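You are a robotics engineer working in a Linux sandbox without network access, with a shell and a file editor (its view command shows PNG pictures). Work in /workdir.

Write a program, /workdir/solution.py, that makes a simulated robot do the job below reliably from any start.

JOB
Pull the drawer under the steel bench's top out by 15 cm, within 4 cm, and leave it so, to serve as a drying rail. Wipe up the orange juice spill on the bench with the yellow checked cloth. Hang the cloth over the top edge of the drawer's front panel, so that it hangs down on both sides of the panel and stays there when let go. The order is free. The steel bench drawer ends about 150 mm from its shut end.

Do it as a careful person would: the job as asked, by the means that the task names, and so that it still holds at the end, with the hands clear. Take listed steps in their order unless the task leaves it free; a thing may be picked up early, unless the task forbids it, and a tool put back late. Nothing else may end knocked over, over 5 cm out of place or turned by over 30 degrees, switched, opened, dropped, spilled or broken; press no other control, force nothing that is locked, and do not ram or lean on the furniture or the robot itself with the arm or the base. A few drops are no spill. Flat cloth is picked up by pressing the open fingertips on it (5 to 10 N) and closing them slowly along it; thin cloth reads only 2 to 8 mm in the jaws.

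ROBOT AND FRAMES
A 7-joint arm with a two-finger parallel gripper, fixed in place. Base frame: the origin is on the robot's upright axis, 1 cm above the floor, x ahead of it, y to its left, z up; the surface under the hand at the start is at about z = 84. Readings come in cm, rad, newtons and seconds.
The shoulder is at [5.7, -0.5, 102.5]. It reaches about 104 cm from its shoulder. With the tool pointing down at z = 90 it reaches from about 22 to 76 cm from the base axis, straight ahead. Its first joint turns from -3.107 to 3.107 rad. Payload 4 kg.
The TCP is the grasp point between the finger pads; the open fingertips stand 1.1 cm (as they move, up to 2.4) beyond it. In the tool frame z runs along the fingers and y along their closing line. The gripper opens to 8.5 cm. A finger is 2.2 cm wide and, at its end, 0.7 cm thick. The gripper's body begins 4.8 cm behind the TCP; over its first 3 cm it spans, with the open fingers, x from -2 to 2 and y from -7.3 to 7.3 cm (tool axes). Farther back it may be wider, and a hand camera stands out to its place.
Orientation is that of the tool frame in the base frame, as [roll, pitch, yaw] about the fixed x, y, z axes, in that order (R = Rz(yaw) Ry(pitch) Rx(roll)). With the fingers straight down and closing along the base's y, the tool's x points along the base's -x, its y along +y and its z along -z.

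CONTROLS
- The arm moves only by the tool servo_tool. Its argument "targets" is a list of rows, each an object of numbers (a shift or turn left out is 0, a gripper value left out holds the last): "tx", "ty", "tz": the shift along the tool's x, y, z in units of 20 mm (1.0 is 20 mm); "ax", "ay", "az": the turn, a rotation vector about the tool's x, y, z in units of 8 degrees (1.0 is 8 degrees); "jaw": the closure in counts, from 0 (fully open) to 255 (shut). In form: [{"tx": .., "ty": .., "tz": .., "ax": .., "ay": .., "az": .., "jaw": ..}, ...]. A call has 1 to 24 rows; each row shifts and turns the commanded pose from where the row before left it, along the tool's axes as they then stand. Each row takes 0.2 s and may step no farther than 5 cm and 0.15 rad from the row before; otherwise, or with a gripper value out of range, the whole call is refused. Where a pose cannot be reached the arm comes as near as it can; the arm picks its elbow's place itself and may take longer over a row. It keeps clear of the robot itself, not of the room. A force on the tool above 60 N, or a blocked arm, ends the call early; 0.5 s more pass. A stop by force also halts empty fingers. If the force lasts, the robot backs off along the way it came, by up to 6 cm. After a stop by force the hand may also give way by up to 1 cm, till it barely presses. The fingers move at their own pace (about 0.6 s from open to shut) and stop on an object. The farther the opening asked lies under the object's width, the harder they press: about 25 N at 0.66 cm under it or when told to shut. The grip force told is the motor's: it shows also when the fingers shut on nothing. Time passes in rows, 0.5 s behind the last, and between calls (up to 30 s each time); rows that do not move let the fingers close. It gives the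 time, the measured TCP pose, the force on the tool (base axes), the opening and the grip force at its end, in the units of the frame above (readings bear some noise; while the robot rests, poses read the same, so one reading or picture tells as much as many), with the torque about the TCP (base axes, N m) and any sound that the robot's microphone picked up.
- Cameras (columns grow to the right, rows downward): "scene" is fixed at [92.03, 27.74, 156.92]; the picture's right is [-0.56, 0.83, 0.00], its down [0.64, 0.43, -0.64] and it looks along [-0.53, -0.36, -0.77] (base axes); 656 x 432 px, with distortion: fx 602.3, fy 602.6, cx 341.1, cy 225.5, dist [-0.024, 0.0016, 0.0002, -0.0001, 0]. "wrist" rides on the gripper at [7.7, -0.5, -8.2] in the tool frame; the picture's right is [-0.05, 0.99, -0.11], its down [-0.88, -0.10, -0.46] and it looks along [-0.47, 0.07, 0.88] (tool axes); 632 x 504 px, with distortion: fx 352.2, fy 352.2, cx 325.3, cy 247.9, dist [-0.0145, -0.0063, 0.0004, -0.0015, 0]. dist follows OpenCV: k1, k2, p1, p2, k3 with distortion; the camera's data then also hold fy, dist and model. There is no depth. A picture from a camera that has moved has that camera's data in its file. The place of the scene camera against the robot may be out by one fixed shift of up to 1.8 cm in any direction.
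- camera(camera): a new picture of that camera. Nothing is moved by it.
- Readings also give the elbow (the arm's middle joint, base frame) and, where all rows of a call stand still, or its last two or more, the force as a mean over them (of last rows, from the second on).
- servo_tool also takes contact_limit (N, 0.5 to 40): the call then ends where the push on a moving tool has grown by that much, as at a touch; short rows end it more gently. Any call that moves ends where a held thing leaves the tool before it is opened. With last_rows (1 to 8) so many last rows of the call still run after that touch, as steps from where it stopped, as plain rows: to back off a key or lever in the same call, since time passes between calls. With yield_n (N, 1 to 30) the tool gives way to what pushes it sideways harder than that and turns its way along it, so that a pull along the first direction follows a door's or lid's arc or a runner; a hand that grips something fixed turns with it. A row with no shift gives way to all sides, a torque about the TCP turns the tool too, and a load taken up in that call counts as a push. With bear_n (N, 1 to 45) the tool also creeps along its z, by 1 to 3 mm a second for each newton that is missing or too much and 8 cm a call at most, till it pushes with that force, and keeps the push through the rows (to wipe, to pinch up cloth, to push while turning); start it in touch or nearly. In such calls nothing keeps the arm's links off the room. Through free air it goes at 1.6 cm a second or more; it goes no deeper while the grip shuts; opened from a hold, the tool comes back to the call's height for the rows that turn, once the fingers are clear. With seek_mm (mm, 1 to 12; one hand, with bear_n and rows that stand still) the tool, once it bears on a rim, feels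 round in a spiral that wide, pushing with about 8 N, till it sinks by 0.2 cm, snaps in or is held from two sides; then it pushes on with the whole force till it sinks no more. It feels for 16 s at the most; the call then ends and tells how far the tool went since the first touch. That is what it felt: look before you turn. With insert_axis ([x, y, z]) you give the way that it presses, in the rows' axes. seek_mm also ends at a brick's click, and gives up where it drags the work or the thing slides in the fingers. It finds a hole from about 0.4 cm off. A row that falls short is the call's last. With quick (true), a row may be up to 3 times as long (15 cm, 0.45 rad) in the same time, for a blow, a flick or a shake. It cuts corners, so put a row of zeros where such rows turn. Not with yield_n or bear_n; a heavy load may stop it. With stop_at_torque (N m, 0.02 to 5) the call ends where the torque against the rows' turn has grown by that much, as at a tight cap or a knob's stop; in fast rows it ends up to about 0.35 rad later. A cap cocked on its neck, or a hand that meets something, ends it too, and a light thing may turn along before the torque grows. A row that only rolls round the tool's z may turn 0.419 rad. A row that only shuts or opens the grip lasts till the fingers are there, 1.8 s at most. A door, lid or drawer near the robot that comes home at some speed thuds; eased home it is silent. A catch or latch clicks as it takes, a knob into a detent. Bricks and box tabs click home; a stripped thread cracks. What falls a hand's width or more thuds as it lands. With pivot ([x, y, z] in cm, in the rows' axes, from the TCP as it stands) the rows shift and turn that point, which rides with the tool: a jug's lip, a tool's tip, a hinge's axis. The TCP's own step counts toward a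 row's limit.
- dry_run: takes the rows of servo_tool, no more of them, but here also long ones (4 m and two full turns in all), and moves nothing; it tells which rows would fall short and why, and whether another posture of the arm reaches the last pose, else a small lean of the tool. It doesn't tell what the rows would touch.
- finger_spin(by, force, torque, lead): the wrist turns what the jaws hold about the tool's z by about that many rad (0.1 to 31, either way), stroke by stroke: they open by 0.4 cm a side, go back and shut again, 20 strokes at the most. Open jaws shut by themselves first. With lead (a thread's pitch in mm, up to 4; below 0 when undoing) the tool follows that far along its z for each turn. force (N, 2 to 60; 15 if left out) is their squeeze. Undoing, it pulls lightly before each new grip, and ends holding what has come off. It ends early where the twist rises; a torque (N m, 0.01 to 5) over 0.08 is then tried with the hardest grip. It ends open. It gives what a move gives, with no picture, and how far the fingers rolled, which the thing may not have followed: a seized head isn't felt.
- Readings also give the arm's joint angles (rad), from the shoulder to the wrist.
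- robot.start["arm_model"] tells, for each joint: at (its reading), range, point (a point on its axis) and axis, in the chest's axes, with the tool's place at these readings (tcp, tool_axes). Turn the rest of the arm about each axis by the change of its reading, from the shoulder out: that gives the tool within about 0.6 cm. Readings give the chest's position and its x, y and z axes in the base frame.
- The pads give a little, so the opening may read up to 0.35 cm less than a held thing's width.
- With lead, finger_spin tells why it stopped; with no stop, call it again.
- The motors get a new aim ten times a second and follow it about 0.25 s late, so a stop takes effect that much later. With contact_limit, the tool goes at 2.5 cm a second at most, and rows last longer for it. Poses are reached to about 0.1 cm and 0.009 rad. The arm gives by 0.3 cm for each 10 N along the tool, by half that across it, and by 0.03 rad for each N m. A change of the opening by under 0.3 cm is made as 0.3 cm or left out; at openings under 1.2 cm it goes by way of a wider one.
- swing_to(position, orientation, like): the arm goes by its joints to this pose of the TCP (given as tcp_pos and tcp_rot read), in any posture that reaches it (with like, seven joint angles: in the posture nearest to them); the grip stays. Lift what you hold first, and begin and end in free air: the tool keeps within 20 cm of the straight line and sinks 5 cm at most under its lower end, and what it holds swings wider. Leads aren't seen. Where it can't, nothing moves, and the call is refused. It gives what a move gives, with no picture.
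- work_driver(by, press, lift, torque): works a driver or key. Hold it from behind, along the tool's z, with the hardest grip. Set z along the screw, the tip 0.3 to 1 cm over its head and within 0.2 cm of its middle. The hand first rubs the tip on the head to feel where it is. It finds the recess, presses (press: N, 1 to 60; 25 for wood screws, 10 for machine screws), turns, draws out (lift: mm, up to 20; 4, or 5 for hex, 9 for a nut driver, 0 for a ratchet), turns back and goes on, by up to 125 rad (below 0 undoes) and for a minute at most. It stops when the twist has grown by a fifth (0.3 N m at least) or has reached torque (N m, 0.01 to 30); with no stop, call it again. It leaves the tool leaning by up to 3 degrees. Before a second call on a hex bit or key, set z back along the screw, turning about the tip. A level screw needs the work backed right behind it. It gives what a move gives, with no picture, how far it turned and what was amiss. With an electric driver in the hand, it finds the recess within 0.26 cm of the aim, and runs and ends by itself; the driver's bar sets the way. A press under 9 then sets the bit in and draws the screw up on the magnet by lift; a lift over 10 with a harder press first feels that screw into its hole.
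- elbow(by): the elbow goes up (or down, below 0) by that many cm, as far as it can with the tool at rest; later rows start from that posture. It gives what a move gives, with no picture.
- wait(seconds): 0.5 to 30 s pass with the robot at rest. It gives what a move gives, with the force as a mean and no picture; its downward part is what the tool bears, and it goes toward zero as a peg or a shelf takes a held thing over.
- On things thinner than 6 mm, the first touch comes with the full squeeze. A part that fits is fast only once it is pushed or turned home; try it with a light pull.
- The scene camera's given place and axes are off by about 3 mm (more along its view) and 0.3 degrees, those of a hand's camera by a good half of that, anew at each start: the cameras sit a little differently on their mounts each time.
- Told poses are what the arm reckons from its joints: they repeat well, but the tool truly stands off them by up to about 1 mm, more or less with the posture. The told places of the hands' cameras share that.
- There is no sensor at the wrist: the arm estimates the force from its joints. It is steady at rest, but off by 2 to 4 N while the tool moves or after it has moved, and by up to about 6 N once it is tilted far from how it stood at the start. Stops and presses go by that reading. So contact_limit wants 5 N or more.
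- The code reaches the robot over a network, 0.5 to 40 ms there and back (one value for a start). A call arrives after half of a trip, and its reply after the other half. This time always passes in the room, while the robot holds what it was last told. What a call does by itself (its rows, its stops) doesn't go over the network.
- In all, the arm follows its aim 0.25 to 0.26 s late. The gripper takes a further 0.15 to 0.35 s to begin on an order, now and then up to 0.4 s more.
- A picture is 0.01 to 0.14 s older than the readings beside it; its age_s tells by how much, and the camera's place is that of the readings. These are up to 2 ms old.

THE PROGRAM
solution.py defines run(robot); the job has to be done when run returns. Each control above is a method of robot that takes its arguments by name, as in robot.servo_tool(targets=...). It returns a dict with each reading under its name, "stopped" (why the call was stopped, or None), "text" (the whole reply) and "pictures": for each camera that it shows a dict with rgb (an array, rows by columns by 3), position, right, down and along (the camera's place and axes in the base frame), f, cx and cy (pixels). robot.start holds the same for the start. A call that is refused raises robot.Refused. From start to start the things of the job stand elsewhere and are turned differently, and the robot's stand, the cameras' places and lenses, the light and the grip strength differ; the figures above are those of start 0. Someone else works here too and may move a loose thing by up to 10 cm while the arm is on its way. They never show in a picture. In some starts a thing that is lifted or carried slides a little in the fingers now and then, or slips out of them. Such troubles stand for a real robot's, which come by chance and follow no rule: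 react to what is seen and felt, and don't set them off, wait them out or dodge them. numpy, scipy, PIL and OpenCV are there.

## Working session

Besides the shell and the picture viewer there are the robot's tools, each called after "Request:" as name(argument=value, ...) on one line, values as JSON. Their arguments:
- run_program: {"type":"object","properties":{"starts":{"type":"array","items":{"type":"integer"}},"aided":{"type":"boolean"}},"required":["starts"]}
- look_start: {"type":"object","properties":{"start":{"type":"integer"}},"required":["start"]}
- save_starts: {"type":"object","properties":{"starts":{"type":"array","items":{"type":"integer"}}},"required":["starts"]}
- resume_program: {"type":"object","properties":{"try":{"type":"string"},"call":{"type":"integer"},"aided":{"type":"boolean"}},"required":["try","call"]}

Start 0 reads:
time_s: 0.0
tcp_pos: [45.1, 9.12, 106.0]
tcp_rot: [3.142, 0.0, -3.141]
ft_force: [0.0, 0.0, 0.0]
ft_torque: [0.0, 0.0, 0.0]
width: 8.51
finger_force: 0.0
joint angles: [-0.541, 0.429, -1.141, 1.531, 0.393, 1.433, 2.522]
elbow: [20.11, -9.48, 141.01]
chest position: [0.0, -0.01, 102.47]
chest axes: [[1.0, -0.0002, 0.0], [0.0002, 1.0, 0.0], [0.0, 0.0, 1.0]]
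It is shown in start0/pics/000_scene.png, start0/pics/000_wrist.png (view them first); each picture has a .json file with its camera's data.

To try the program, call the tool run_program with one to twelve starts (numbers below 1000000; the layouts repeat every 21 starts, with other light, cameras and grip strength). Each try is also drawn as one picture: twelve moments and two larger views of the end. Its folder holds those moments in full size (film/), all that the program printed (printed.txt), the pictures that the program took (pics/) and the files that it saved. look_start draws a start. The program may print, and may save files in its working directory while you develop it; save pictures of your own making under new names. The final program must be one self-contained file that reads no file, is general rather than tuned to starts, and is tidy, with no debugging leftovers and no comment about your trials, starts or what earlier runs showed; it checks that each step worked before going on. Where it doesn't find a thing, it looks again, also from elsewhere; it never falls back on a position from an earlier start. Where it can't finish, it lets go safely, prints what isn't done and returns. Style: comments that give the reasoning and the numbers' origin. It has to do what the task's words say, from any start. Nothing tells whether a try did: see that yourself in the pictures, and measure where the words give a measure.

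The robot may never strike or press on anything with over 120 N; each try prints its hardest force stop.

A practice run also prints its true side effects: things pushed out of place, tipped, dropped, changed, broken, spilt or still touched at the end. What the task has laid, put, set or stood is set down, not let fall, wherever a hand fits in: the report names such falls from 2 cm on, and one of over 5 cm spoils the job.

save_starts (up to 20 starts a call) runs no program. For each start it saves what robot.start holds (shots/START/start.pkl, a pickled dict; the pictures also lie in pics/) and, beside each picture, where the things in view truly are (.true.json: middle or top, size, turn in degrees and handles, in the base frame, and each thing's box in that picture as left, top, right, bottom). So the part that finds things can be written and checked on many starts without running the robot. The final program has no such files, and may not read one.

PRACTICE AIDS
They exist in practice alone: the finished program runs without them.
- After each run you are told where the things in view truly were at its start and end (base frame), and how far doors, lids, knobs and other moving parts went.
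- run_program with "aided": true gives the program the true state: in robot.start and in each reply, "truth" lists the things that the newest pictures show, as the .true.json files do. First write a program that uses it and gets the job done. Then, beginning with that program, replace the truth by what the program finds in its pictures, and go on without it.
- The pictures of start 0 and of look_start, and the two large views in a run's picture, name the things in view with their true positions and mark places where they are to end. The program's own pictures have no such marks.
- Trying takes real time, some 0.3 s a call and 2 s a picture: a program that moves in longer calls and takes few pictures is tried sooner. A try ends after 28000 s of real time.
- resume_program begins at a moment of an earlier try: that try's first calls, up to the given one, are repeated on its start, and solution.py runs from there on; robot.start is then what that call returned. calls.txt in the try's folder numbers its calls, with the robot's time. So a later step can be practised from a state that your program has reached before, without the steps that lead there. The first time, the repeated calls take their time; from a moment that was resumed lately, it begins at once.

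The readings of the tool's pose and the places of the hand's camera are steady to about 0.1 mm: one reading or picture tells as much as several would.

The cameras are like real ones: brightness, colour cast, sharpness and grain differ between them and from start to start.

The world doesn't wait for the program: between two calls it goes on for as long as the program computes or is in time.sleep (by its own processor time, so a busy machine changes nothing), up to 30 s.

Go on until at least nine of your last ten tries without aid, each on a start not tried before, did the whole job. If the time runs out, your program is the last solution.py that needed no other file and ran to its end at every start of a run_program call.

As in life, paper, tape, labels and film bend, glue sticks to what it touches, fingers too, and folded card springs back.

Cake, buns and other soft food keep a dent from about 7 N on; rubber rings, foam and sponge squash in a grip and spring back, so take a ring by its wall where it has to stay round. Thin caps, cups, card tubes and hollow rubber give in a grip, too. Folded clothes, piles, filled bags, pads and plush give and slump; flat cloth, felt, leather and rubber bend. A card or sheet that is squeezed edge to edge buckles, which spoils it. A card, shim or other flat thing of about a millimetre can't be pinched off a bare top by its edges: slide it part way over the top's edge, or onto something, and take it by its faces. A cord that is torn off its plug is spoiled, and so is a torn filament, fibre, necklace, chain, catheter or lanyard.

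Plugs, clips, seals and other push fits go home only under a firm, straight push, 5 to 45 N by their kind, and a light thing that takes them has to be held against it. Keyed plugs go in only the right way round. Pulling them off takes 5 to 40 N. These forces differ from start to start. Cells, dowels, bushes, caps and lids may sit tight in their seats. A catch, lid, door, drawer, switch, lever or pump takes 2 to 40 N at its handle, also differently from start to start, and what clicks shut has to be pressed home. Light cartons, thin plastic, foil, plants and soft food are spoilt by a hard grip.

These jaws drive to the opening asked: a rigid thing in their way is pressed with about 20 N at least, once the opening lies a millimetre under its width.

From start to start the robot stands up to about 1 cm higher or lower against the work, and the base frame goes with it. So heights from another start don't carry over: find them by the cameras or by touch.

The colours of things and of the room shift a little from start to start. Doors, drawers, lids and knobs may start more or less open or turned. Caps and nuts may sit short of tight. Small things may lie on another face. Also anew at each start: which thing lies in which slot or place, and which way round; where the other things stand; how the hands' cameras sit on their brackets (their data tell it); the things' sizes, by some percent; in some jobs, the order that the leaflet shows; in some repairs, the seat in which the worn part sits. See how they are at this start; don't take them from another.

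View /workdir/start0/pics/000_scene.png

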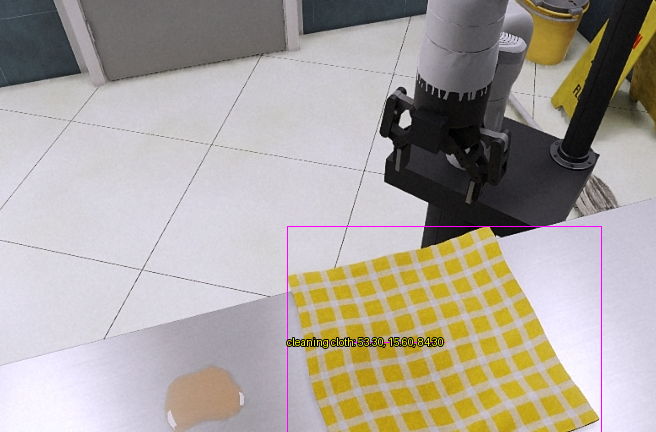

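View /workdir/start0/pics/000_wrist.png

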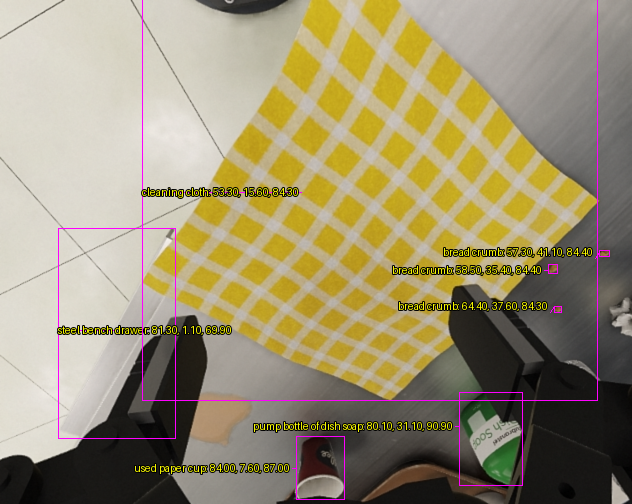

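```bash
cd /workdir; ls -laR . | head -50; cat start0/pics/*.json; nproc; free -g; python3 -c "import cv2,scipy,numpy;print(cv2.__version__,scipy.__version__,numpy.__version__)"
```

```text
.:
total 16
drwxr-xr-x  4 agent agent 4096 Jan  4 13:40 .
drwxr-xr-x 22 root  root  4096 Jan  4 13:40 ..
drwxr-xr-x  2 agent agent 4096 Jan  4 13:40 pics
drwxr-xr-x  3 agent agent 4096 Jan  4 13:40 start0

./pics:
total 8
drwxr-xr-x 2 agent agent 4096 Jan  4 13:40 .
drwxr-xr-x 4 agent agent 4096 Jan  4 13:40 ..

./start0:
total 12
drwxr-xr-x 3 agent agent 4096 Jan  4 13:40 .
drwxr-xr-x 4 agent agent 4096 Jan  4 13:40 ..
drwxr-xr-x 2 agent agent 4096 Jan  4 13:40 pics

./start0/pics:
total 820
drwxr-xr-x 2 agent agent   4096 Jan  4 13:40 .
drwxr-xr-x 3 agent agent   4096 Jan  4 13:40 ..
-rw-r--r-- 1 agent agent    273 Jan  1  1970 000_scene.json
-rw-r--r-- 1 agent agent 409441 Jan  1  1970 000_scene.png
-rw-r--r-- 1 agent agent    274 Jan  1  1970 000_wrist.json
-rw-r--r-- 1 agent agent 410899 Jan  1  1970 000_wrist.png
{"position": [92.03, 27.74, 156.92], "right": [-0.555, 0.8319, 0.0], "down": [0.6383, 0.4259, -0.6413], "along": [-0.5334, -0.3559, -0.7673], "f": 602.3, "cx": 341.1, "cy": 225.5, "fy": 602.6, "dist": [-0.024, 0.0016, 0.0002, -0.0001, 0], "model": "radial", "age_s": 0.021}{"position": [37.29, 8.67, 114.29], "right": [0.0541, 0.9929, 0.1054], "down": [0.8825, -0.097, 0.4602], "along": [0.4672, 0.0682, -0.8815], "f": 352.2, "cx": 325.3, "cy": 247.9, "fy": 352.2, "dist": [-0.0145, -0.0063, 0.0004, -0.0015, 0], "model": "radial", "age_s": 0.043}2
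               total        used        free      shared  buff/cache   available
Mem:               3           0           3           0           0           3
Swap:              0           0           0
4.12.0 1.16.1 2.3.5
```

Request:
save_starts(starts=[0,1,2,3,4,5,6,7,8,9,10,11,12,13,14,15,16,17,18,19])

```text
shots/0: start.pkl, pics/000_scene.true.json, pics/000_wrist.true.json
shots/1: start.pkl, pics/000_scene.true.json, pics/000_wrist.true.json
shots/2: start.pkl, pics/000_scene.true.json, pics/000_wrist.true.json
shots/3: start.pkl, pics/000_scene.true.json, pics/000_wrist.true.json
shots/4: start.pkl, pics/000_scene.true.json, pics/000_wrist.true.json
shots/5: start.pkl, pics/000_scene.true.json, pics/000_wrist.true.json
shots/6: start.pkl, pics/000_scene.true.json, pics/000_wrist.true.json
shots/7: start.pkl, pics/000_scene.true.json, pics/000_wrist.true.json
shots/8: start.pkl, pics/000_scene.true.json, pics/000_wrist.true.json
shots/9: start.pkl, pics/000_scene.true.json, pics/000_wrist.true.json
shots/10: start.pkl, pics/000_scene.true.json, pics/000_wrist.true.json
shots/11: start.pkl, pics/000_scene.true.json, pics/000_wrist.true.json
shots/12: start.pkl, pics/000_scene.true.json, pics/000_wrist.true.json
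shots/13: start.pkl, pics/000_scene.true.json, pics/000_wrist.true.json
shots/14: start.pkl, pics/000_scene.true.json, pics/000_wrist.true.json
shots/15: start.pkl, pics/000_scene.true.json, pics/000_wrist.true.json
shots/16: start.pkl, pics/000_scene.true.json, pics/000_wrist.true.json
shots/17: start.pkl, pics/000_scene.true.json, pics/000_wrist.true.json
shots/18: start.pkl, pics/000_scene.true.json, pics/000_wrist.true.json
shots/19: start.pkl, pics/000_scene.true.json, pics/000_wrist.true.json
```

```bash
cd /workdir; ls -R shots/0; cat shots/0/pics/*.true.json; python3 -c "
import pickle
d=pickle.load(open('shots/0/start.pkl','rb'))
for k,v in d.items():
    if k!='pictures': print(k,v)
for k,v in d['pictures'].items(): print(k,{a:b for a,b in v.items() if a!='rgb'})
"
cat > mont.py <<'E'
import sys,cv2,numpy as np
def mont(files,out,cols=4,scale=0.6,labels=None):
    ims=[]
    for i,f in enumerate(files):
        im=cv2.imread(f) if isinstance(f,str) else f
        im=cv2.resize(im,None,fx=scale,fy=scale,interpolation=cv2.INTER_AREA)
        t=labels[i] if labels else (f[-28:] if isinstance(f,str) else str(i))
        cv2.putText(im,str(t),(3,14),0,0.45,(0,0,255),1)
        ims.append(im)
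    h=max(i.shape[0] for i in ims);w=max(i.shape[1] for i in ims)
    rows=(len(ims)+cols-1)//cols
    M=np.zeros((rows*h,cols*w,3),np.uint8)
    for k,im in enumerate(ims):
        M[k//cols*h:k//cols*h+im.shape[0],k%cols*w:k%cols*w+im.shape[1]]=im
    cv2.imwrite(out,M)
if __name__=='__main__':
    mont(sys.argv[4:],sys.argv[1],int(sys.argv[2]),float(sys.argv[3]))
E
python3 mont.py m1.png 4 0.7 $(for i in $(seq 0 19); do echo shots/$i/pics/000_scene.png; done)
python3 mont.py m2.png 5 0.6 $(for i in $(seq 0 19); do echo shots/$i/pics/000_wrist.png; done)
```

```text
shots/0:
pics
start.pkl

shots/0/pics:
000_scene.json
000_scene.png
000_scene.true.json
000_wrist.json
000_wrist.png
000_wrist.true.json
{"time_s": 0.0, "things": [{"name": "steel bench drawer", "centre": [81.3, 1.1, 69.9], "handles": [[66.9, -17.0, 77.4]], "moves": "slides", "axis": [-0.62, -0.78, 0.0], "now": 0.0, "shut_open": [0.0, 60.5]}, {"name": "cleaning cloth", "centre": [53.3, 15.6, 84.3], "corners": [[75.8, 17.6, 84.3], [50.7, 37.9, 84.6], [29.8, 13.3, 83.8], [55.0, -7.1, 83.8]], "top_z": 85.0, "own_corners": [[29.8, 13.3, 83.8], [55.0, -7.1, 83.8], [75.8, 17.6, 84.3], [50.7, 37.9, 84.6]], "lies_open": 1.0, "box": [287, 226, 601, 455]}, {"name": "bread crumb", "centre": [58.5, 35.4, 84.4], "size": [1.2, 0.7, 0.7], "yaw": 150.0, "tilt": 0, "foot_top_z": [84.0, 84.7]}, {"name": "bread crumb", "centre": [57.3, 41.1, 84.4], "size": [1.1, 0.8, 0.7], "yaw": 90.0, "tilt": 0, "foot_top_z": [84.0, 84.7]}, {"name": "bread crumb", "centre": [64.4, 37.6, 84.3], "size": [0.8, 0.7, 0.6], "yaw": 77.0, "tilt": 0, "foot_top_z": [84.0, 84.7]}, {"name": "used paper cup", "centre": [84.0, 7.6, 87.0], "size": [5.7, 5.4, 5.8], "yaw": -67.0, "tilt": 0, "foot_top_z": [84.0, 89.9]}, {"name": "pump bottle of dish soap", "centre":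 [80.1, 31.1, 90.9], "size": [7.8, 5.0, 13.7], "yaw": -42.0, "tilt": 0, "foot_top_z": [84.0, 97.7]}]}{"time_s": 0.0, "things": [{"name": "steel bench drawer", "centre": [81.3, 1.1, 69.9], "handles": [[66.9, -17.0, 77.4]], "moves": "slides", "axis": [-0.62, -0.78, 0.0], "now": 0.0, "shut_open": [0.0, 60.5], "box": [58, 228, 175, 438]}, {"name": "cleaning cloth", "centre": [53.3, 15.6, 84.3], "corners": [[75.8, 17.6, 84.3], [50.7, 37.9, 84.6], [29.8, 13.3, 83.8], [55.0, -7.1, 83.8]], "top_z": 85.0, "own_corners": [[29.8, 13.3, 83.8], [55.0, -7.1, 83.8], [75.8, 17.6, 84.3], [50.7, 37.9, 84.6]], "lies_open": 1.0, "box": [142, -16, 597, 400]}, {"name": "bread crumb", "centre": [58.5, 35.4, 84.4], "size": [1.2, 0.7, 0.7], "yaw": 150.0, "tilt": 0, "foot_top_z": [84.0, 84.7], "box": [548, 264, 557, 273]}, {"name": "bread crumb", "centre": [57.3, 41.1, 84.4], "size": [1.1, 0.8, 0.7], "yaw": 90.0, "tilt": 0, "foot_top_z": [84.0, 84.7], "box": [599, 250, 609, 256]}, {"name": "bread crumb", "centre": [64.4, 37.6, 84.3], "size": [0.8, 0.7, 0.6], "yaw": 77.0, "tilt": 0, "foot_top_z": [84.0, 84.7], "box": [554, 306, 561, 312]}, {"name": "used paper cup", "centre": [84.0, 7.6, 87.0], "size": [5.7, 5.4, 5.8], "yaw": -67.0, "tilt": 0, "foot_top_z": [84.0, 89.9], "box": [296, 436, 344, 499]}, {"name": "pump bottle of dish soap", "centre": [80.1, 31.1, 90.9], "size": [7.8, 5.0, 13.7], "yaw": -42.0, "tilt": 0, "foot_top_z": [84.0, 97.7], "box": [459, 392, 522, 485]}]}stopped None
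text time_s: 0.0
tcp_pos: [45.1, 9.12, 106.0]
tcp_rot: [3.142, 0.0, -3.141]
ft_force: [0.0, 0.0, 0.0]
ft_torque: [0.0, 0.0, 0.0]
width: 8.51
finger_force: 0.0
joint angles: [-0.541, 0.429, -1.141, 1.531, 0.393, 1.433, 2.522]
elbow: [20.11, -9.48, 141.01]
chest position: [0.0, -0.01, 102.47]
chest axes: [[1.0, -0.0002, 0.0], [0.0002, 1.0, 0.0], [0.0, 0.0, 1.0]]
time_s 0.0
tcp_pos [45.1, 9.12, 106.0]
tcp_rot [3.142, 0.0, -3.141]
ft_force [0.0, 0.0, 0.0]
ft_torque [0.0, 0.0, 0.0]
width 8.51
finger_force 0.0
joint angles [-0.541, 0.429, -1.141, 1.531, 0.393, 1.433, 2.522]
elbow [20.11, -9.48, 141.01]
chest position [0.0, -0.01, 102.47]
chest axes [[1.0, -0.0002, 0.0], [0.0002, 1.0, 0.0], [0.0, 0.0, 1.0]]
arm_model {'at': [-0.54018, 0.42935, -1.14197, 1.5303, 0.392, 1.43379, 2.52165], 'range': [[-3.05433, 3.05433], [-2.19911, 2.19911], [-3.05433, 3.05433], [0.03491, 2.53073], [-3.05433, 3.05433], [-2.04204, 2.04204], [-3.05433, 3.05433]], 'point': [[6.0, 0.0, -12.84], [5.72, -0.46, 0.0], [12.91, -5.51, 19.13], [20.1, -9.52, 38.5], [36.58, 2.99, 35.9], [45.1, 9.11, 34.46], [45.1, 9.13, 17.71]], 'axis': [[0.0, 0.0, 1.0], [0.5143, 0.8576, 0.0], [-0.357, 0.2141, -0.9093], [-0.4952, 0.7819, 0.3785], [-0.8058, -0.5763, 0.1362], [-0.5817, 0.8134, 0.0], [-0.0004, -0.0003, 1.0]], 'slides': [False, False, False, False, False, False, False], 'tcp': [45.11, 9.13, 3.51], 'tool_axes': [[-1.0, -0.0009, -0.0004], [-0.0009, 1.0, 0.0003], [0.0004, 0.0003, -1.0]]}
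scene {'position': array([ 92.03,  27.74, 156.92]), 'right': array([-0.555 ,  0.8319,  0.    ]), 'down': array([ 0.6383,  0.4259, -0.6413]), 'along': array([-0.5334, -0.3559, -0.7673]), 'f': 602.3, 'cx': 341.1, 'cy': 225.5, 'fy': 602.6, 'dist': array([-0.024 ,  0.0016,  0.0002, -0.0001,  0.    ]), 'model': 'radial', 'age_s': 0.021}
wrist {'position': array([ 37.29,   8.67, 114.29]), 'right': array([0.0541, 0.9929, 0.1054]), 'down': array([ 0.8825, -0.097 ,  0.4602]), 'along': array([ 0.4672,  0.0682, -0.8815]), 'f': 352.2, 'cx': 325.3, 'cy': 247.9, 'fy': 352.2, 'dist': array([-0.0145, -0.0063,  0.0004, -0.0015,  0.    ]), 'model': 'radial', 'age_s': 0.043}
```

Request:
look_start(start=1)

```text
time_s: 0.0
tcp_pos: [29.42, -23.51, 112.49]
tcp_rot: [3.141, 0.002, -3.141]
ft_force: [0.0, 0.0, 0.0]
ft_torque: [0.0, 0.0, 0.0]
width: 8.53
finger_force: 0.0
joint angles: [-0.771, 0.04, 0.021, 1.566, -0.002, 1.536, -2.349]
elbow: [6.91, -1.61, 144.5]
chest position: [-0.0, 0.01, 102.49]
chest axes: [[1.0, 0.0, 0.0], [0.0, 1.0, 0.0], [0.0, 0.0, 1.0]]
pictures: runs/002_start1/pics/000_scene.png, runs/002_start1/pics/000_wrist.png
```

View /workdir/m1.png

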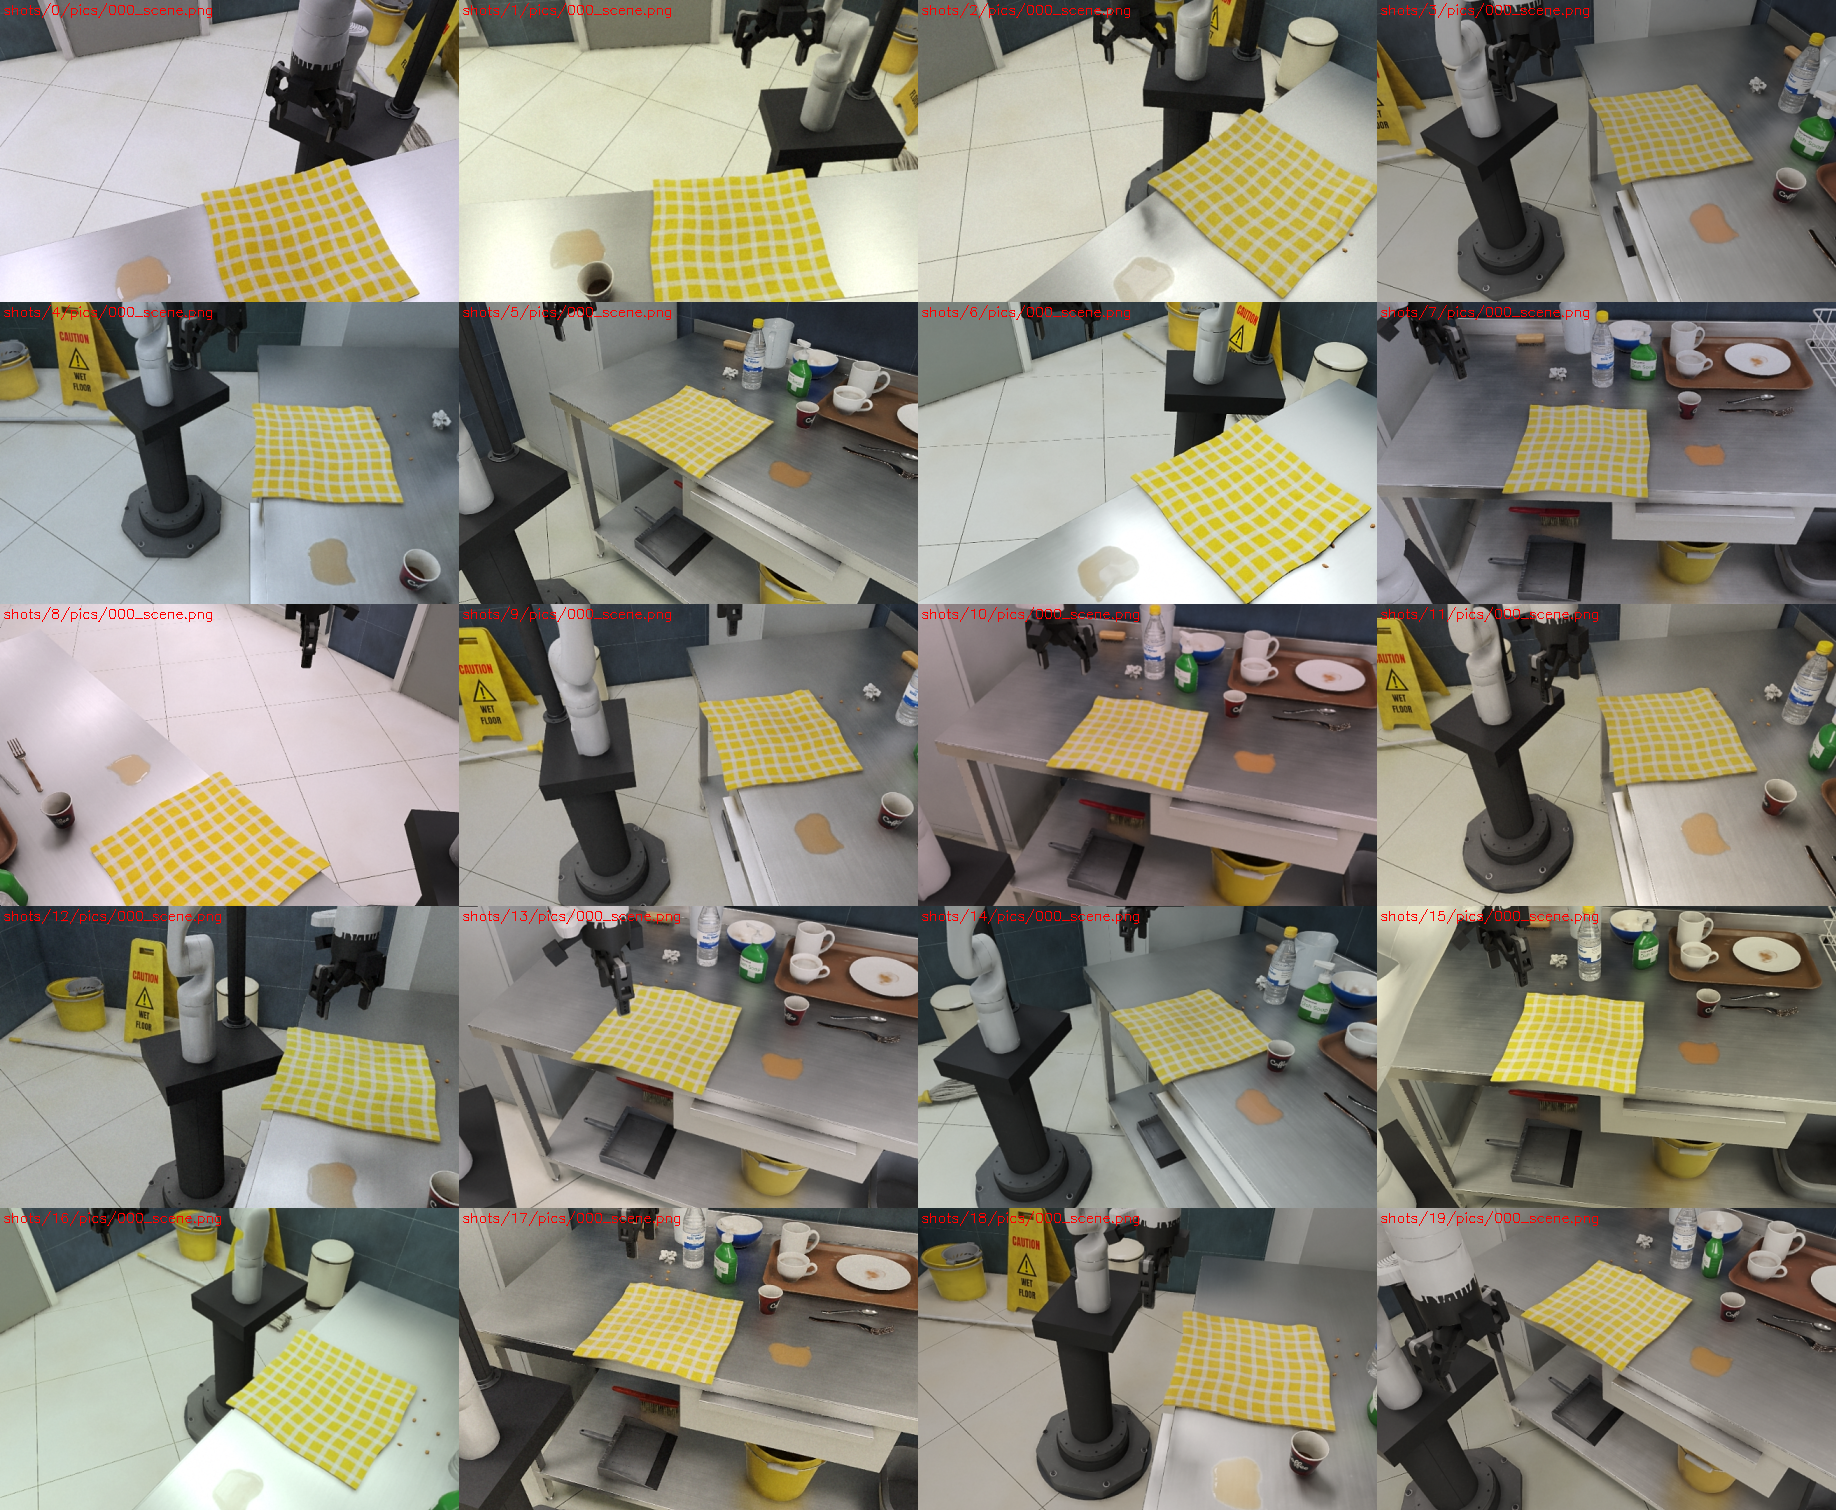

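View /workdir/m2.png

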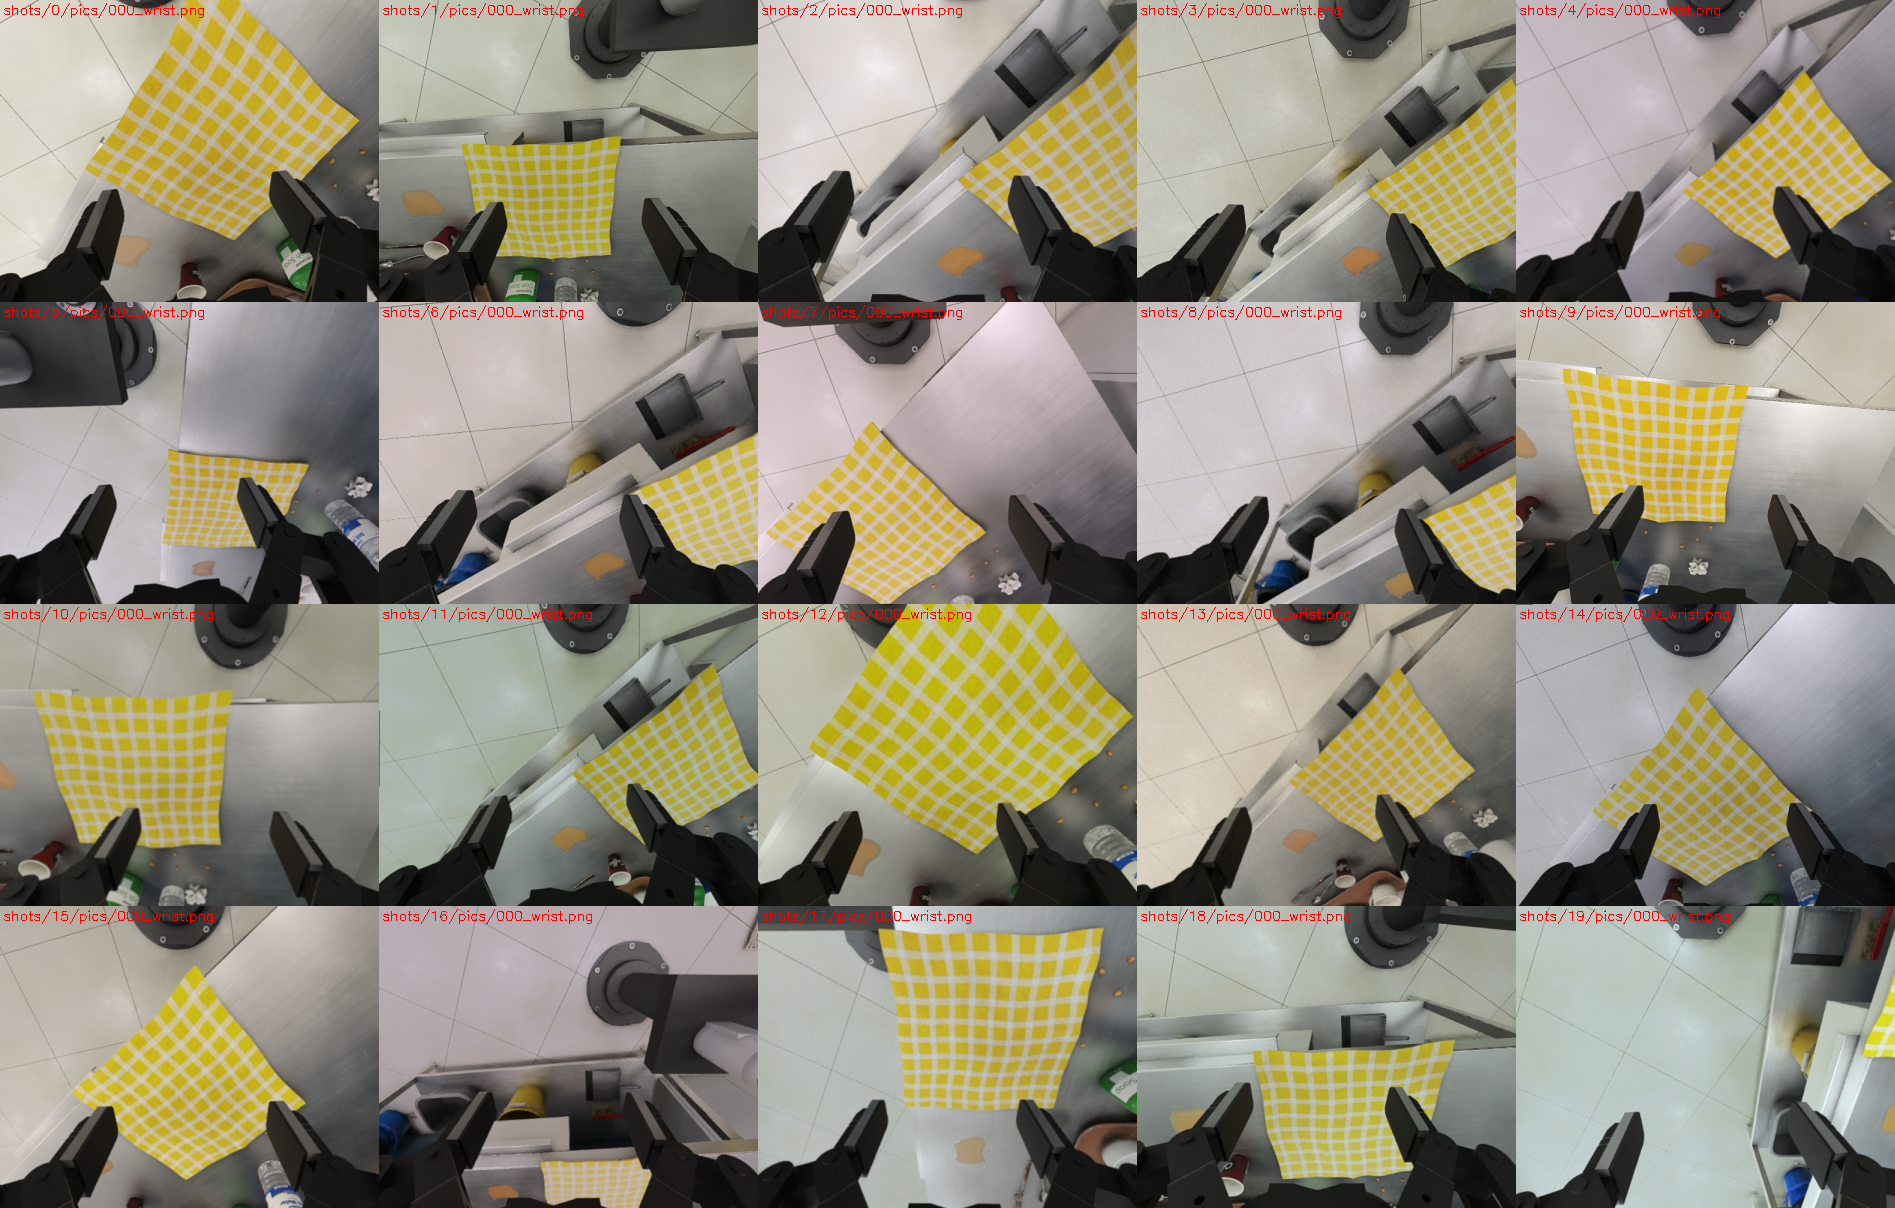

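```bash
cd /workdir; python3 -c "
import pickle,json,numpy as np
for i in range(20):
    d=pickle.load(open(f'shots/{i}/start.pkl','rb'))
    t=json.load(open(f'shots/{i}/pics/000_scene.true.json'))['things']
    print(i,d['tcp_pos'],d['tcp_rot'],d['joint angles'],d['chest position'],'cam',d['pictures']['scene']['position'],d['pictures']['scene']['rgb'].shape,d['pictures']['wrist']['rgb'].shape,d['pictures']['wrist']['f'])
    for x in t:
        if 'drawer' in x['name']: print('    ',x['name'],x['centre'],x['handles'],x['axis'],x['now'],x['shut_open'])
        elif 'cloth' in x['name']: print('    ',x['name'],x['centre'],x['corners'],x['top_z'])
        elif 'crumb' not in x['name']: print('       ',x['name'],x['centre'],x.get('size'),x.get('foot_top_z'))
    print('        crumbs',[x['centre'][:2] for x in t if 'crumb' in x['name']])
"
```

```text
0 [45.1, 9.12, 106.0] [3.142, 0.0, -3.141] [-0.541, 0.429, -1.141, 1.531, 0.393, 1.433, 2.522] [0.0, -0.01, 102.47] cam [ 92.03  27.74 156.92] (432, 656, 3) (504, 632, 3) 352.2
     steel bench drawer [81.3, 1.1, 69.9] [[66.9, -17.0, 77.4]] [-0.62, -0.78, 0.0] 0.0 [0.0, 60.5]
     cleaning cloth [53.3, 15.6, 84.3] [[75.8, 17.6, 84.3], [50.7, 37.9, 84.6], [29.8, 13.3, 83.8], [55.0, -7.1, 83.8]] 85.0
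        used paper cup [84.0, 7.6, 87.0] [5.7, 5.4, 5.8] [84.0, 89.9]
        pump bottle of dish soap [80.1, 31.1, 90.9] [7.8, 5.0, 13.7] [84.0, 97.7]
        crumbs [[58.5, 35.4], [57.3, 41.1], [64.4, 37.6]]
1 [29.42, -23.51, 112.49] [3.141, 0.002, -3.141] [-0.771, 0.04, 0.021, 1.566, -0.002, 1.536, -2.349] [-0.0, 0.01, 102.49] cam [ 88.29 -42.81 155.72] (432, 656, 3) (504, 632, 3) 304.2
     steel bench drawer [56.1, -61.3, 71.4] [[33.0, -61.7, 78.9]] [-1.0, -0.02, 0.0] 0.0 [0.0, 60.5]
     cleaning cloth [49.5, -30.5, 85.8] [[65.4, -46.5, 85.8], [65.0, -14.3, 85.9], [32.8, -13.8, 85.3], [33.1, -46.2, 85.3]] 86.4
        crumbs []
2 [45.01, -9.64, 103.85] [3.141, 0.002, -3.14] [0.236, 0.258, 0.625, 1.627, -0.155, 1.307, -2.726] [0.0, 0.0, 102.47] cam [111.97   2.28 149.92] (432, 656, 3) (504, 632, 3) 358.4
     steel bench drawer [84.9, 2.0, 69.9] [[70.3, -15.7, 77.5]] [-0.64, -0.77, 0.0] 0.0 [0.0, 60.5]
     cleaning cloth [57.2, 17.0, 84.4] [[79.7, 18.7, 84.4], [55.0, 39.3, 85.0], [33.7, 15.1, 83.9], [58.5, -5.6, 83.9]] 85.1
        crumbs []
3 [43.54, -14.65, 112.6] [3.141, -0.002, 3.142] [0.054, 0.225, 0.569, 1.375, -0.12, 1.578, -2.639] [-0.02, -0.0, 102.49] cam [ 85.67 -53.12 150.05] (432, 656, 3) (504, 632, 3) 317.3
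     steel bench drawer [83.9, 2.0, 70.9] [[68.6, -15.3, 78.5]] [-0.66, -0.75, 0.0] 0.0 [0.0, 60.5]
     cleaning cloth [56.6, 17.9, 85.4] [[79.1, 18.9, 85.4], [55.0, 40.2, 85.5], [33.0, 16.7, 84.9], [57.2, -4.8, 84.9]] 86.1
        crumbs []
4 [45.46, -6.73, 111.25] [3.141, -0.002, -3.141] [0.318, 0.225, 0.642, 1.424, -0.133, 1.538, -2.824] [-0.0, 0.0, 102.48] cam [ 99.5  -48.07 153.14] (432, 656, 3) (504, 632, 3) 312.3
     steel bench drawer [89.7, -5.2, 71.5] [[74.1, -22.2, 79.1]] [-0.68, -0.74, 0.0] 0.0 [0.0, 60.5]
     cleaning cloth [62.7, 11.1, 86.0] [[85.2, 11.7, 86.0], [61.6, 33.5, 86.1], [39.2, 10.5, 85.4], [62.9, -11.5, 85.5]] 86.7
        crumbs []
5 [13.9, 34.94, 109.47] [-3.141, 0.0, -3.141] [1.34, 0.11, -0.005, 1.583, 0.0, 1.447, 1.796] [-0.0, -0.0, 102.48] cam [ 88.56 -29.04 142.06] (432, 656, 3) (504, 632, 3) 291.1
     steel bench drawer [73.7, 49.5, 70.3] [[70.9, 26.6, 77.9]] [-0.12, -0.99, 0.0] 0.0 [0.0, 60.5]
     cleaning cloth [42.2, 47.1, 84.8] [[60.2, 60.7, 84.8], [28.3, 64.6, 85.8], [23.5, 32.8, 84.3], [55.5, 28.7, 84.3]] 85.8
        crumbs []
6 [43.4, -32.72, 106.89] [-3.14, 0.0, -3.14] [-0.511, 0.457, 0.354, 1.211, -0.154, 1.499, -2.297] [-0.01, -0.01, 102.48] cam [116.65 -12.22 146.84] (432, 656, 3) (504, 632, 3) 344.3
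     steel bench drawer [86.8, -16.5, 70.0] [[69.0, -31.1, 77.6]] [-0.77, -0.64, 0.0] 0.0 [0.0, 60.5]
     cleaning cloth [62.5, 3.5, 84.5] [[84.8, 0.9, 84.5], [64.5, 25.9, 84.7], [39.0, 6.1, 84.0], [59.4, -19.0, 84.0]] 85.2
        crumbs []
7 [34.25, 15.52, 114.63] [-3.141, 0.0, 3.14] [0.295, 0.026, -0.211, 1.511, 0.005, 1.604, 2.635] [0.0, 0.0, 102.49] cam [  1.62 -53.58 155.89] (432, 656, 3) (504, 632, 3) 359.7
     steel bench drawer [82.7, -15.2, 71.7] [[65.1, -30.2, 79.3]] [-0.76, -0.65, 0.0] 0.0 [0.0, 60.5]
     cleaning cloth [58.0, 4.4, 86.2] [[80.4, 2.1, 86.2], [59.5, 26.5, 87.4], [34.5, 6.6, 85.6], [55.3, -18.2, 85.7]] 87.4
        crumbs []
8 [45.72, -29.39, 107.0] [-3.142, 0.0, -3.141] [-0.384, 0.456, 0.433, 1.22, -0.187, 1.504, -2.351] [0.01, -0.01, 102.48] cam [ 55.11  53.82 155.1 ] (432, 656, 3) (504, 632, 3) 289.1
     steel bench drawer [90.5, -4.8, 71.5] [[74.7, -21.6, 79.1]] [-0.69, -0.73, 0.0] 0.0 [0.0, 60.5]
     cleaning cloth [63.8, 12.0, 86.0] [[86.3, 12.2, 86.0], [63.0, 34.2, 87.2], [40.2, 11.6, 85.5], [63.6, -10.7, 85.5]] 87.2
        crumbs []
9 [42.31, -7.94, 112.19] [-3.142, 0.002, 3.141] [0.468, 0.157, 0.833, 1.489, -0.117, 1.545, -2.78] [0.01, 0.0, 102.49] cam [ 20.72 -87.84 152.66] (432, 656, 3) (504, 632, 3) 309.2
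     steel bench drawer [59.5, -49.9, 71.4] [[36.5, -49.9, 79.0]] [-1.0, 0.0, 0.0] 0.0 [0.0, 60.5]
     cleaning cloth [53.4, -19.0, 85.9] [[69.0, -35.2, 85.8], [69.1, -3.0, 86.0], [36.9, -2.1, 85.3], [36.7, -34.4, 85.4]] 86.6
        crumbs [[71.6, -6.4]]
10 [42.12, -18.24, 107.1] [3.14, 0.0, -3.136] [0.024, 0.25, 0.649, 1.532, -0.154, 1.412, -2.501] [-0.01, 0.0, 102.5] cam [-30.61 -59.39 147.65] (432, 656, 3) (504, 632, 3) 294.5
     steel bench drawer [58.6, -61.2, 70.3] [[35.6, -61.9, 77.8]] [-1.0, -0.03, 0.0] 0.0 [0.0, 60.5]
     cleaning cloth [51.6, -30.5, 84.7] [[67.7, -46.2, 84.7], [66.9, -14.0, 85.2], [34.7, -14.0, 84.2], [35.4, -46.3, 84.2]] 85.6
        pump bottle of dish soap pump [81.2, -36.1, 100.3] None None
        lid [85.6, -25.7, 105.4] [3.2, 3.2, 1.3] [104.8, 106.1]
        crumbs [[71.3, -24.6], [75.3, -16.7], [75.8, -24.2], [74.5, -30.2]]
11 [43.24, -15.51, 107.1] [3.14, 0.0, 3.14] [-0.082, 0.229, 0.408, 1.531, -0.094, 1.401, -2.646] [0.01, -0.01, 102.47] cam [ 79.09 -64.69 149.37] (432, 656, 3) (504, 632, 3) 275.8
     steel bench drawer [82.6, -13.0, 69.9] [[64.5, -27.3, 77.5]] [-0.79, -0.62, 0.0] 0.0 [0.0, 60.5]
     cleaning cloth [58.7, 7.5, 84.4] [[81.0, 4.4, 84.3], [61.2, 29.8, 84.6], [35.3, 10.7, 83.8], [55.1, -14.9, 83.8]] 85.0
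        crumbs []
12 [43.19, 15.58, 102.43] [3.141, -0.002, -3.141] [-0.093, 0.319, -0.654, 1.62, 0.201, 1.272, 2.545] [0.0, -0.01, 102.48] cam [ 97.58 -31.95 139.34] (432, 656, 3) (504, 632, 3) 331.8
     steel bench drawer [70.3, 6.0, 70.0] [[55.4, -11.6, 77.6]] [-0.65, -0.76, 0.0] 0.0 [0.0, 60.5]
     cleaning cloth [42.8, 21.4, 84.5] [[65.3, 22.7, 84.5], [40.9, 43.7, 84.7], [19.3, 19.8, 84.0], [43.8, -1.3, 84.0]] 85.2
        used paper cup [75.6, 12.0, 87.1] [5.7, 5.4, 5.8] [84.2, 90.0]
        water bottle [63.7, 45.9, 94.8] [6.4, 6.4, 21.3] [84.2, 105.5]
        pump bottle of dish soap [76.4, 34.1, 91.0] [7.8, 5.0, 13.7] [84.2, 97.9]
        crumpled tissue [56.0, 52.2, 85.8] None None
        crumbs [[52.9, 38.3], [59.1, 37.4], [46.6, 42.4], [55.9, 42.9], [52.8, 46.9]]
13 [45.57, -6.24, 111.33] [3.141, 0.0, -3.142] [0.148, 0.208, 0.398, 1.419, -0.08, 1.531, -2.896] [-0.01, -0.01, 102.48] cam [ 30.09 -64.26 154.14] (432, 656, 3) (504, 632, 3) 287.3
     steel bench drawer [87.3, -7.9, 70.2] [[70.9, -24.1, 77.8]] [-0.71, -0.7, 0.0] 0.0 [0.0, 60.5]
     cleaning cloth [61.2, 9.7, 84.7] [[83.7, 9.2, 84.7], [61.1, 32.2, 84.8], [37.6, 10.2, 84.1], [60.2, -12.9, 84.2]] 85.7
        crumbs []
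14 [43.81, 13.97, 106.27] [-3.141, 0.0, 3.14] [-0.314, 0.358, -0.941, 1.52, 0.291, 1.41, 2.498] [-0.01, -0.01, 102.48] cam [ 76.96 -70.75 144.25] (432, 656, 3) (504, 632, 3) 311.3
     steel bench drawer [86.7, -6.8, 70.7] [[70.5, -23.1, 78.2]] [-0.7, -0.71, 0.0] 0.0 [0.0, 60.5]
     cleaning cloth [60.5, 10.7, 85.1] [[83.0, 10.3, 85.1], [60.3, 33.0, 85.3], [36.9, 10.9, 84.6], [59.6, -12.0, 84.6]] 85.8
        lid [79.9, 34.3, 105.8] [3.2, 3.2, 1.3] [105.2, 106.5]
        water bottle [79.9, 34.3, 95.5] [6.4, 6.4, 21.3] [84.8, 106.1]
        used paper cup [82.9, 2.7, 87.8] [5.7, 5.4, 5.8] [84.8, 90.7]
        crumbs [[69.7, 29.0], [71.9, 26.0], [75.8, 28.1]]
15 [44.31, 6.38, 110.31] [-3.142, 0.002, 3.14] [-0.721, 0.583, -1.557, 1.449, 0.588, 1.665, 2.368] [0.01, -0.01, 102.48] cam [ 10.37 -56.28 155.97] (432, 656, 3) (504, 632, 3) 337.7
     steel bench drawer [84.3, -13.7, 70.7] [[67.0, -29.0, 78.2]] [-0.75, -0.66, 0.0] 0.0 [0.0, 60.5]
     cleaning cloth [59.2, 5.4, 85.1] [[81.7, 3.6, 85.1], [60.4, 27.8, 85.8], [35.7, 7.2, 84.6], [56.9, -17.2, 84.6]] 85.8
        lid [79.8, 23.8, 105.8] [3.2, 3.2, 1.3] [105.2, 106.5]
        water bottle [79.8, 23.8, 95.5] [6.4, 6.4, 21.3] [84.8, 106.1]
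        crumbs [[68.0, 21.2]]
16 [-1.79, -37.58, 108.12] [-3.141, 0.0, 3.141] [-1.758, 0.175, 0.026, 1.552, -0.005, 1.415, -1.358] [0.01, 0.01, 102.47] cam [ 75.51 -80.37 153.87] (432, 656, 3) (504, 632, 3) 298.1
     steel bench drawer [63.1, -57.3, 70.3] [[40.2, -59.5, 77.9]] [-1.0, -0.09, 0.0] 0.0 [0.0, 60.5]
     cleaning cloth [54.1, -27.1, 84.8] [[71.2, -41.8, 84.8], [68.3, -9.8, 85.0], [36.2, -11.8, 84.3], [39.0, -44.0, 84.3]] 85.4
        crumbs []
17 [33.59, 31.4, 109.6] [-3.141, 0.0, -3.141] [0.805, 0.253, -0.058, 1.403, 0.016, 1.485, 2.279] [-0.0, -0.01, 102.49] cam [ 65.45 -41.07 147.72] (432, 656, 3) (504, 632, 3) 309.3
     steel bench drawer [66.9, 44.4, 70.8] [[67.3, 21.4, 78.4]] [0.02, -1.0, 0.0] 0.0 [0.0, 60.5]
     cleaning cloth [36.1, 37.8, 85.3] [[52.1, 53.7, 85.3], [19.9, 53.4, 85.3], [19.4, 21.1, 84.8], [51.8, 21.4, 84.8]] 85.9
        pump bottle of dish soap pump [43.6, 65.6, 100.8] None None
        lid [33.2, 70.6, 106.0] [3.2, 3.2, 1.3] [105.3, 106.6]
        used paper cup [58.6, 52.4, 87.9] [5.7, 5.4, 5.8] [85.0, 90.8]
        pump bottle of dish soap [44.3, 64.9, 91.8] [7.8, 5.0, 13.7] [85.0, 98.7]
        water bottle [33.2, 70.6, 95.6] [6.4, 6.4, 21.3] [85.0, 106.3]
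        crumbs [[37.8, 56.1], [25.5, 55.4], [28.8, 59.1], [24.0, 59.2]]
18 [33.87, -32.16, 104.04] [3.141, 0.0, -3.14] [-0.841, 0.291, 0.026, 1.531, -0.007, 1.319, -2.272] [-0.0, 0.01, 102.47] cam [ 52.79 -97.67 147.39] (432, 656, 3) (504, 632, 3) 312.9
     steel bench drawer [63.5, -55.9, 70.7] [[40.6, -58.6, 78.3]] [-0.99, -0.12, 0.0] 0.0 [0.0, 60.5]
     cleaning cloth [53.8, -25.9, 85.2] [[71.2, -40.2, 85.2], [67.5, -8.2, 85.4], [35.5, -11.0, 84.7], [39.1, -43.2, 84.7]] 85.9
        used paper cup [65.5, -49.4, 87.8] [5.7, 5.4, 5.8] [84.9, 90.7]
        crumbs []
19 [45.98, -1.86, 111.12] [3.141, 0.001, 3.141] [0.897, 0.569, 1.662, 1.447, -0.574, 1.724, -2.457] [0.0, -0.0, 102.47] cam [ 82.52 -23.67 153.11] (432, 656, 3) (504, 632, 3) 334.8
     steel bench drawer [70.6, 49.2, 71.6] [[69.0, 26.2, 79.2]] [-0.07, -1.0, 0.0] 0.0 [0.0, 60.5]
     cleaning cloth [39.3, 45.2, 86.1] [[56.6, 59.7, 86.1], [24.5, 62.1, 86.3], [21.3, 30.0, 85.5], [53.6, 27.5, 85.6]] 86.8
        crumbs []
```

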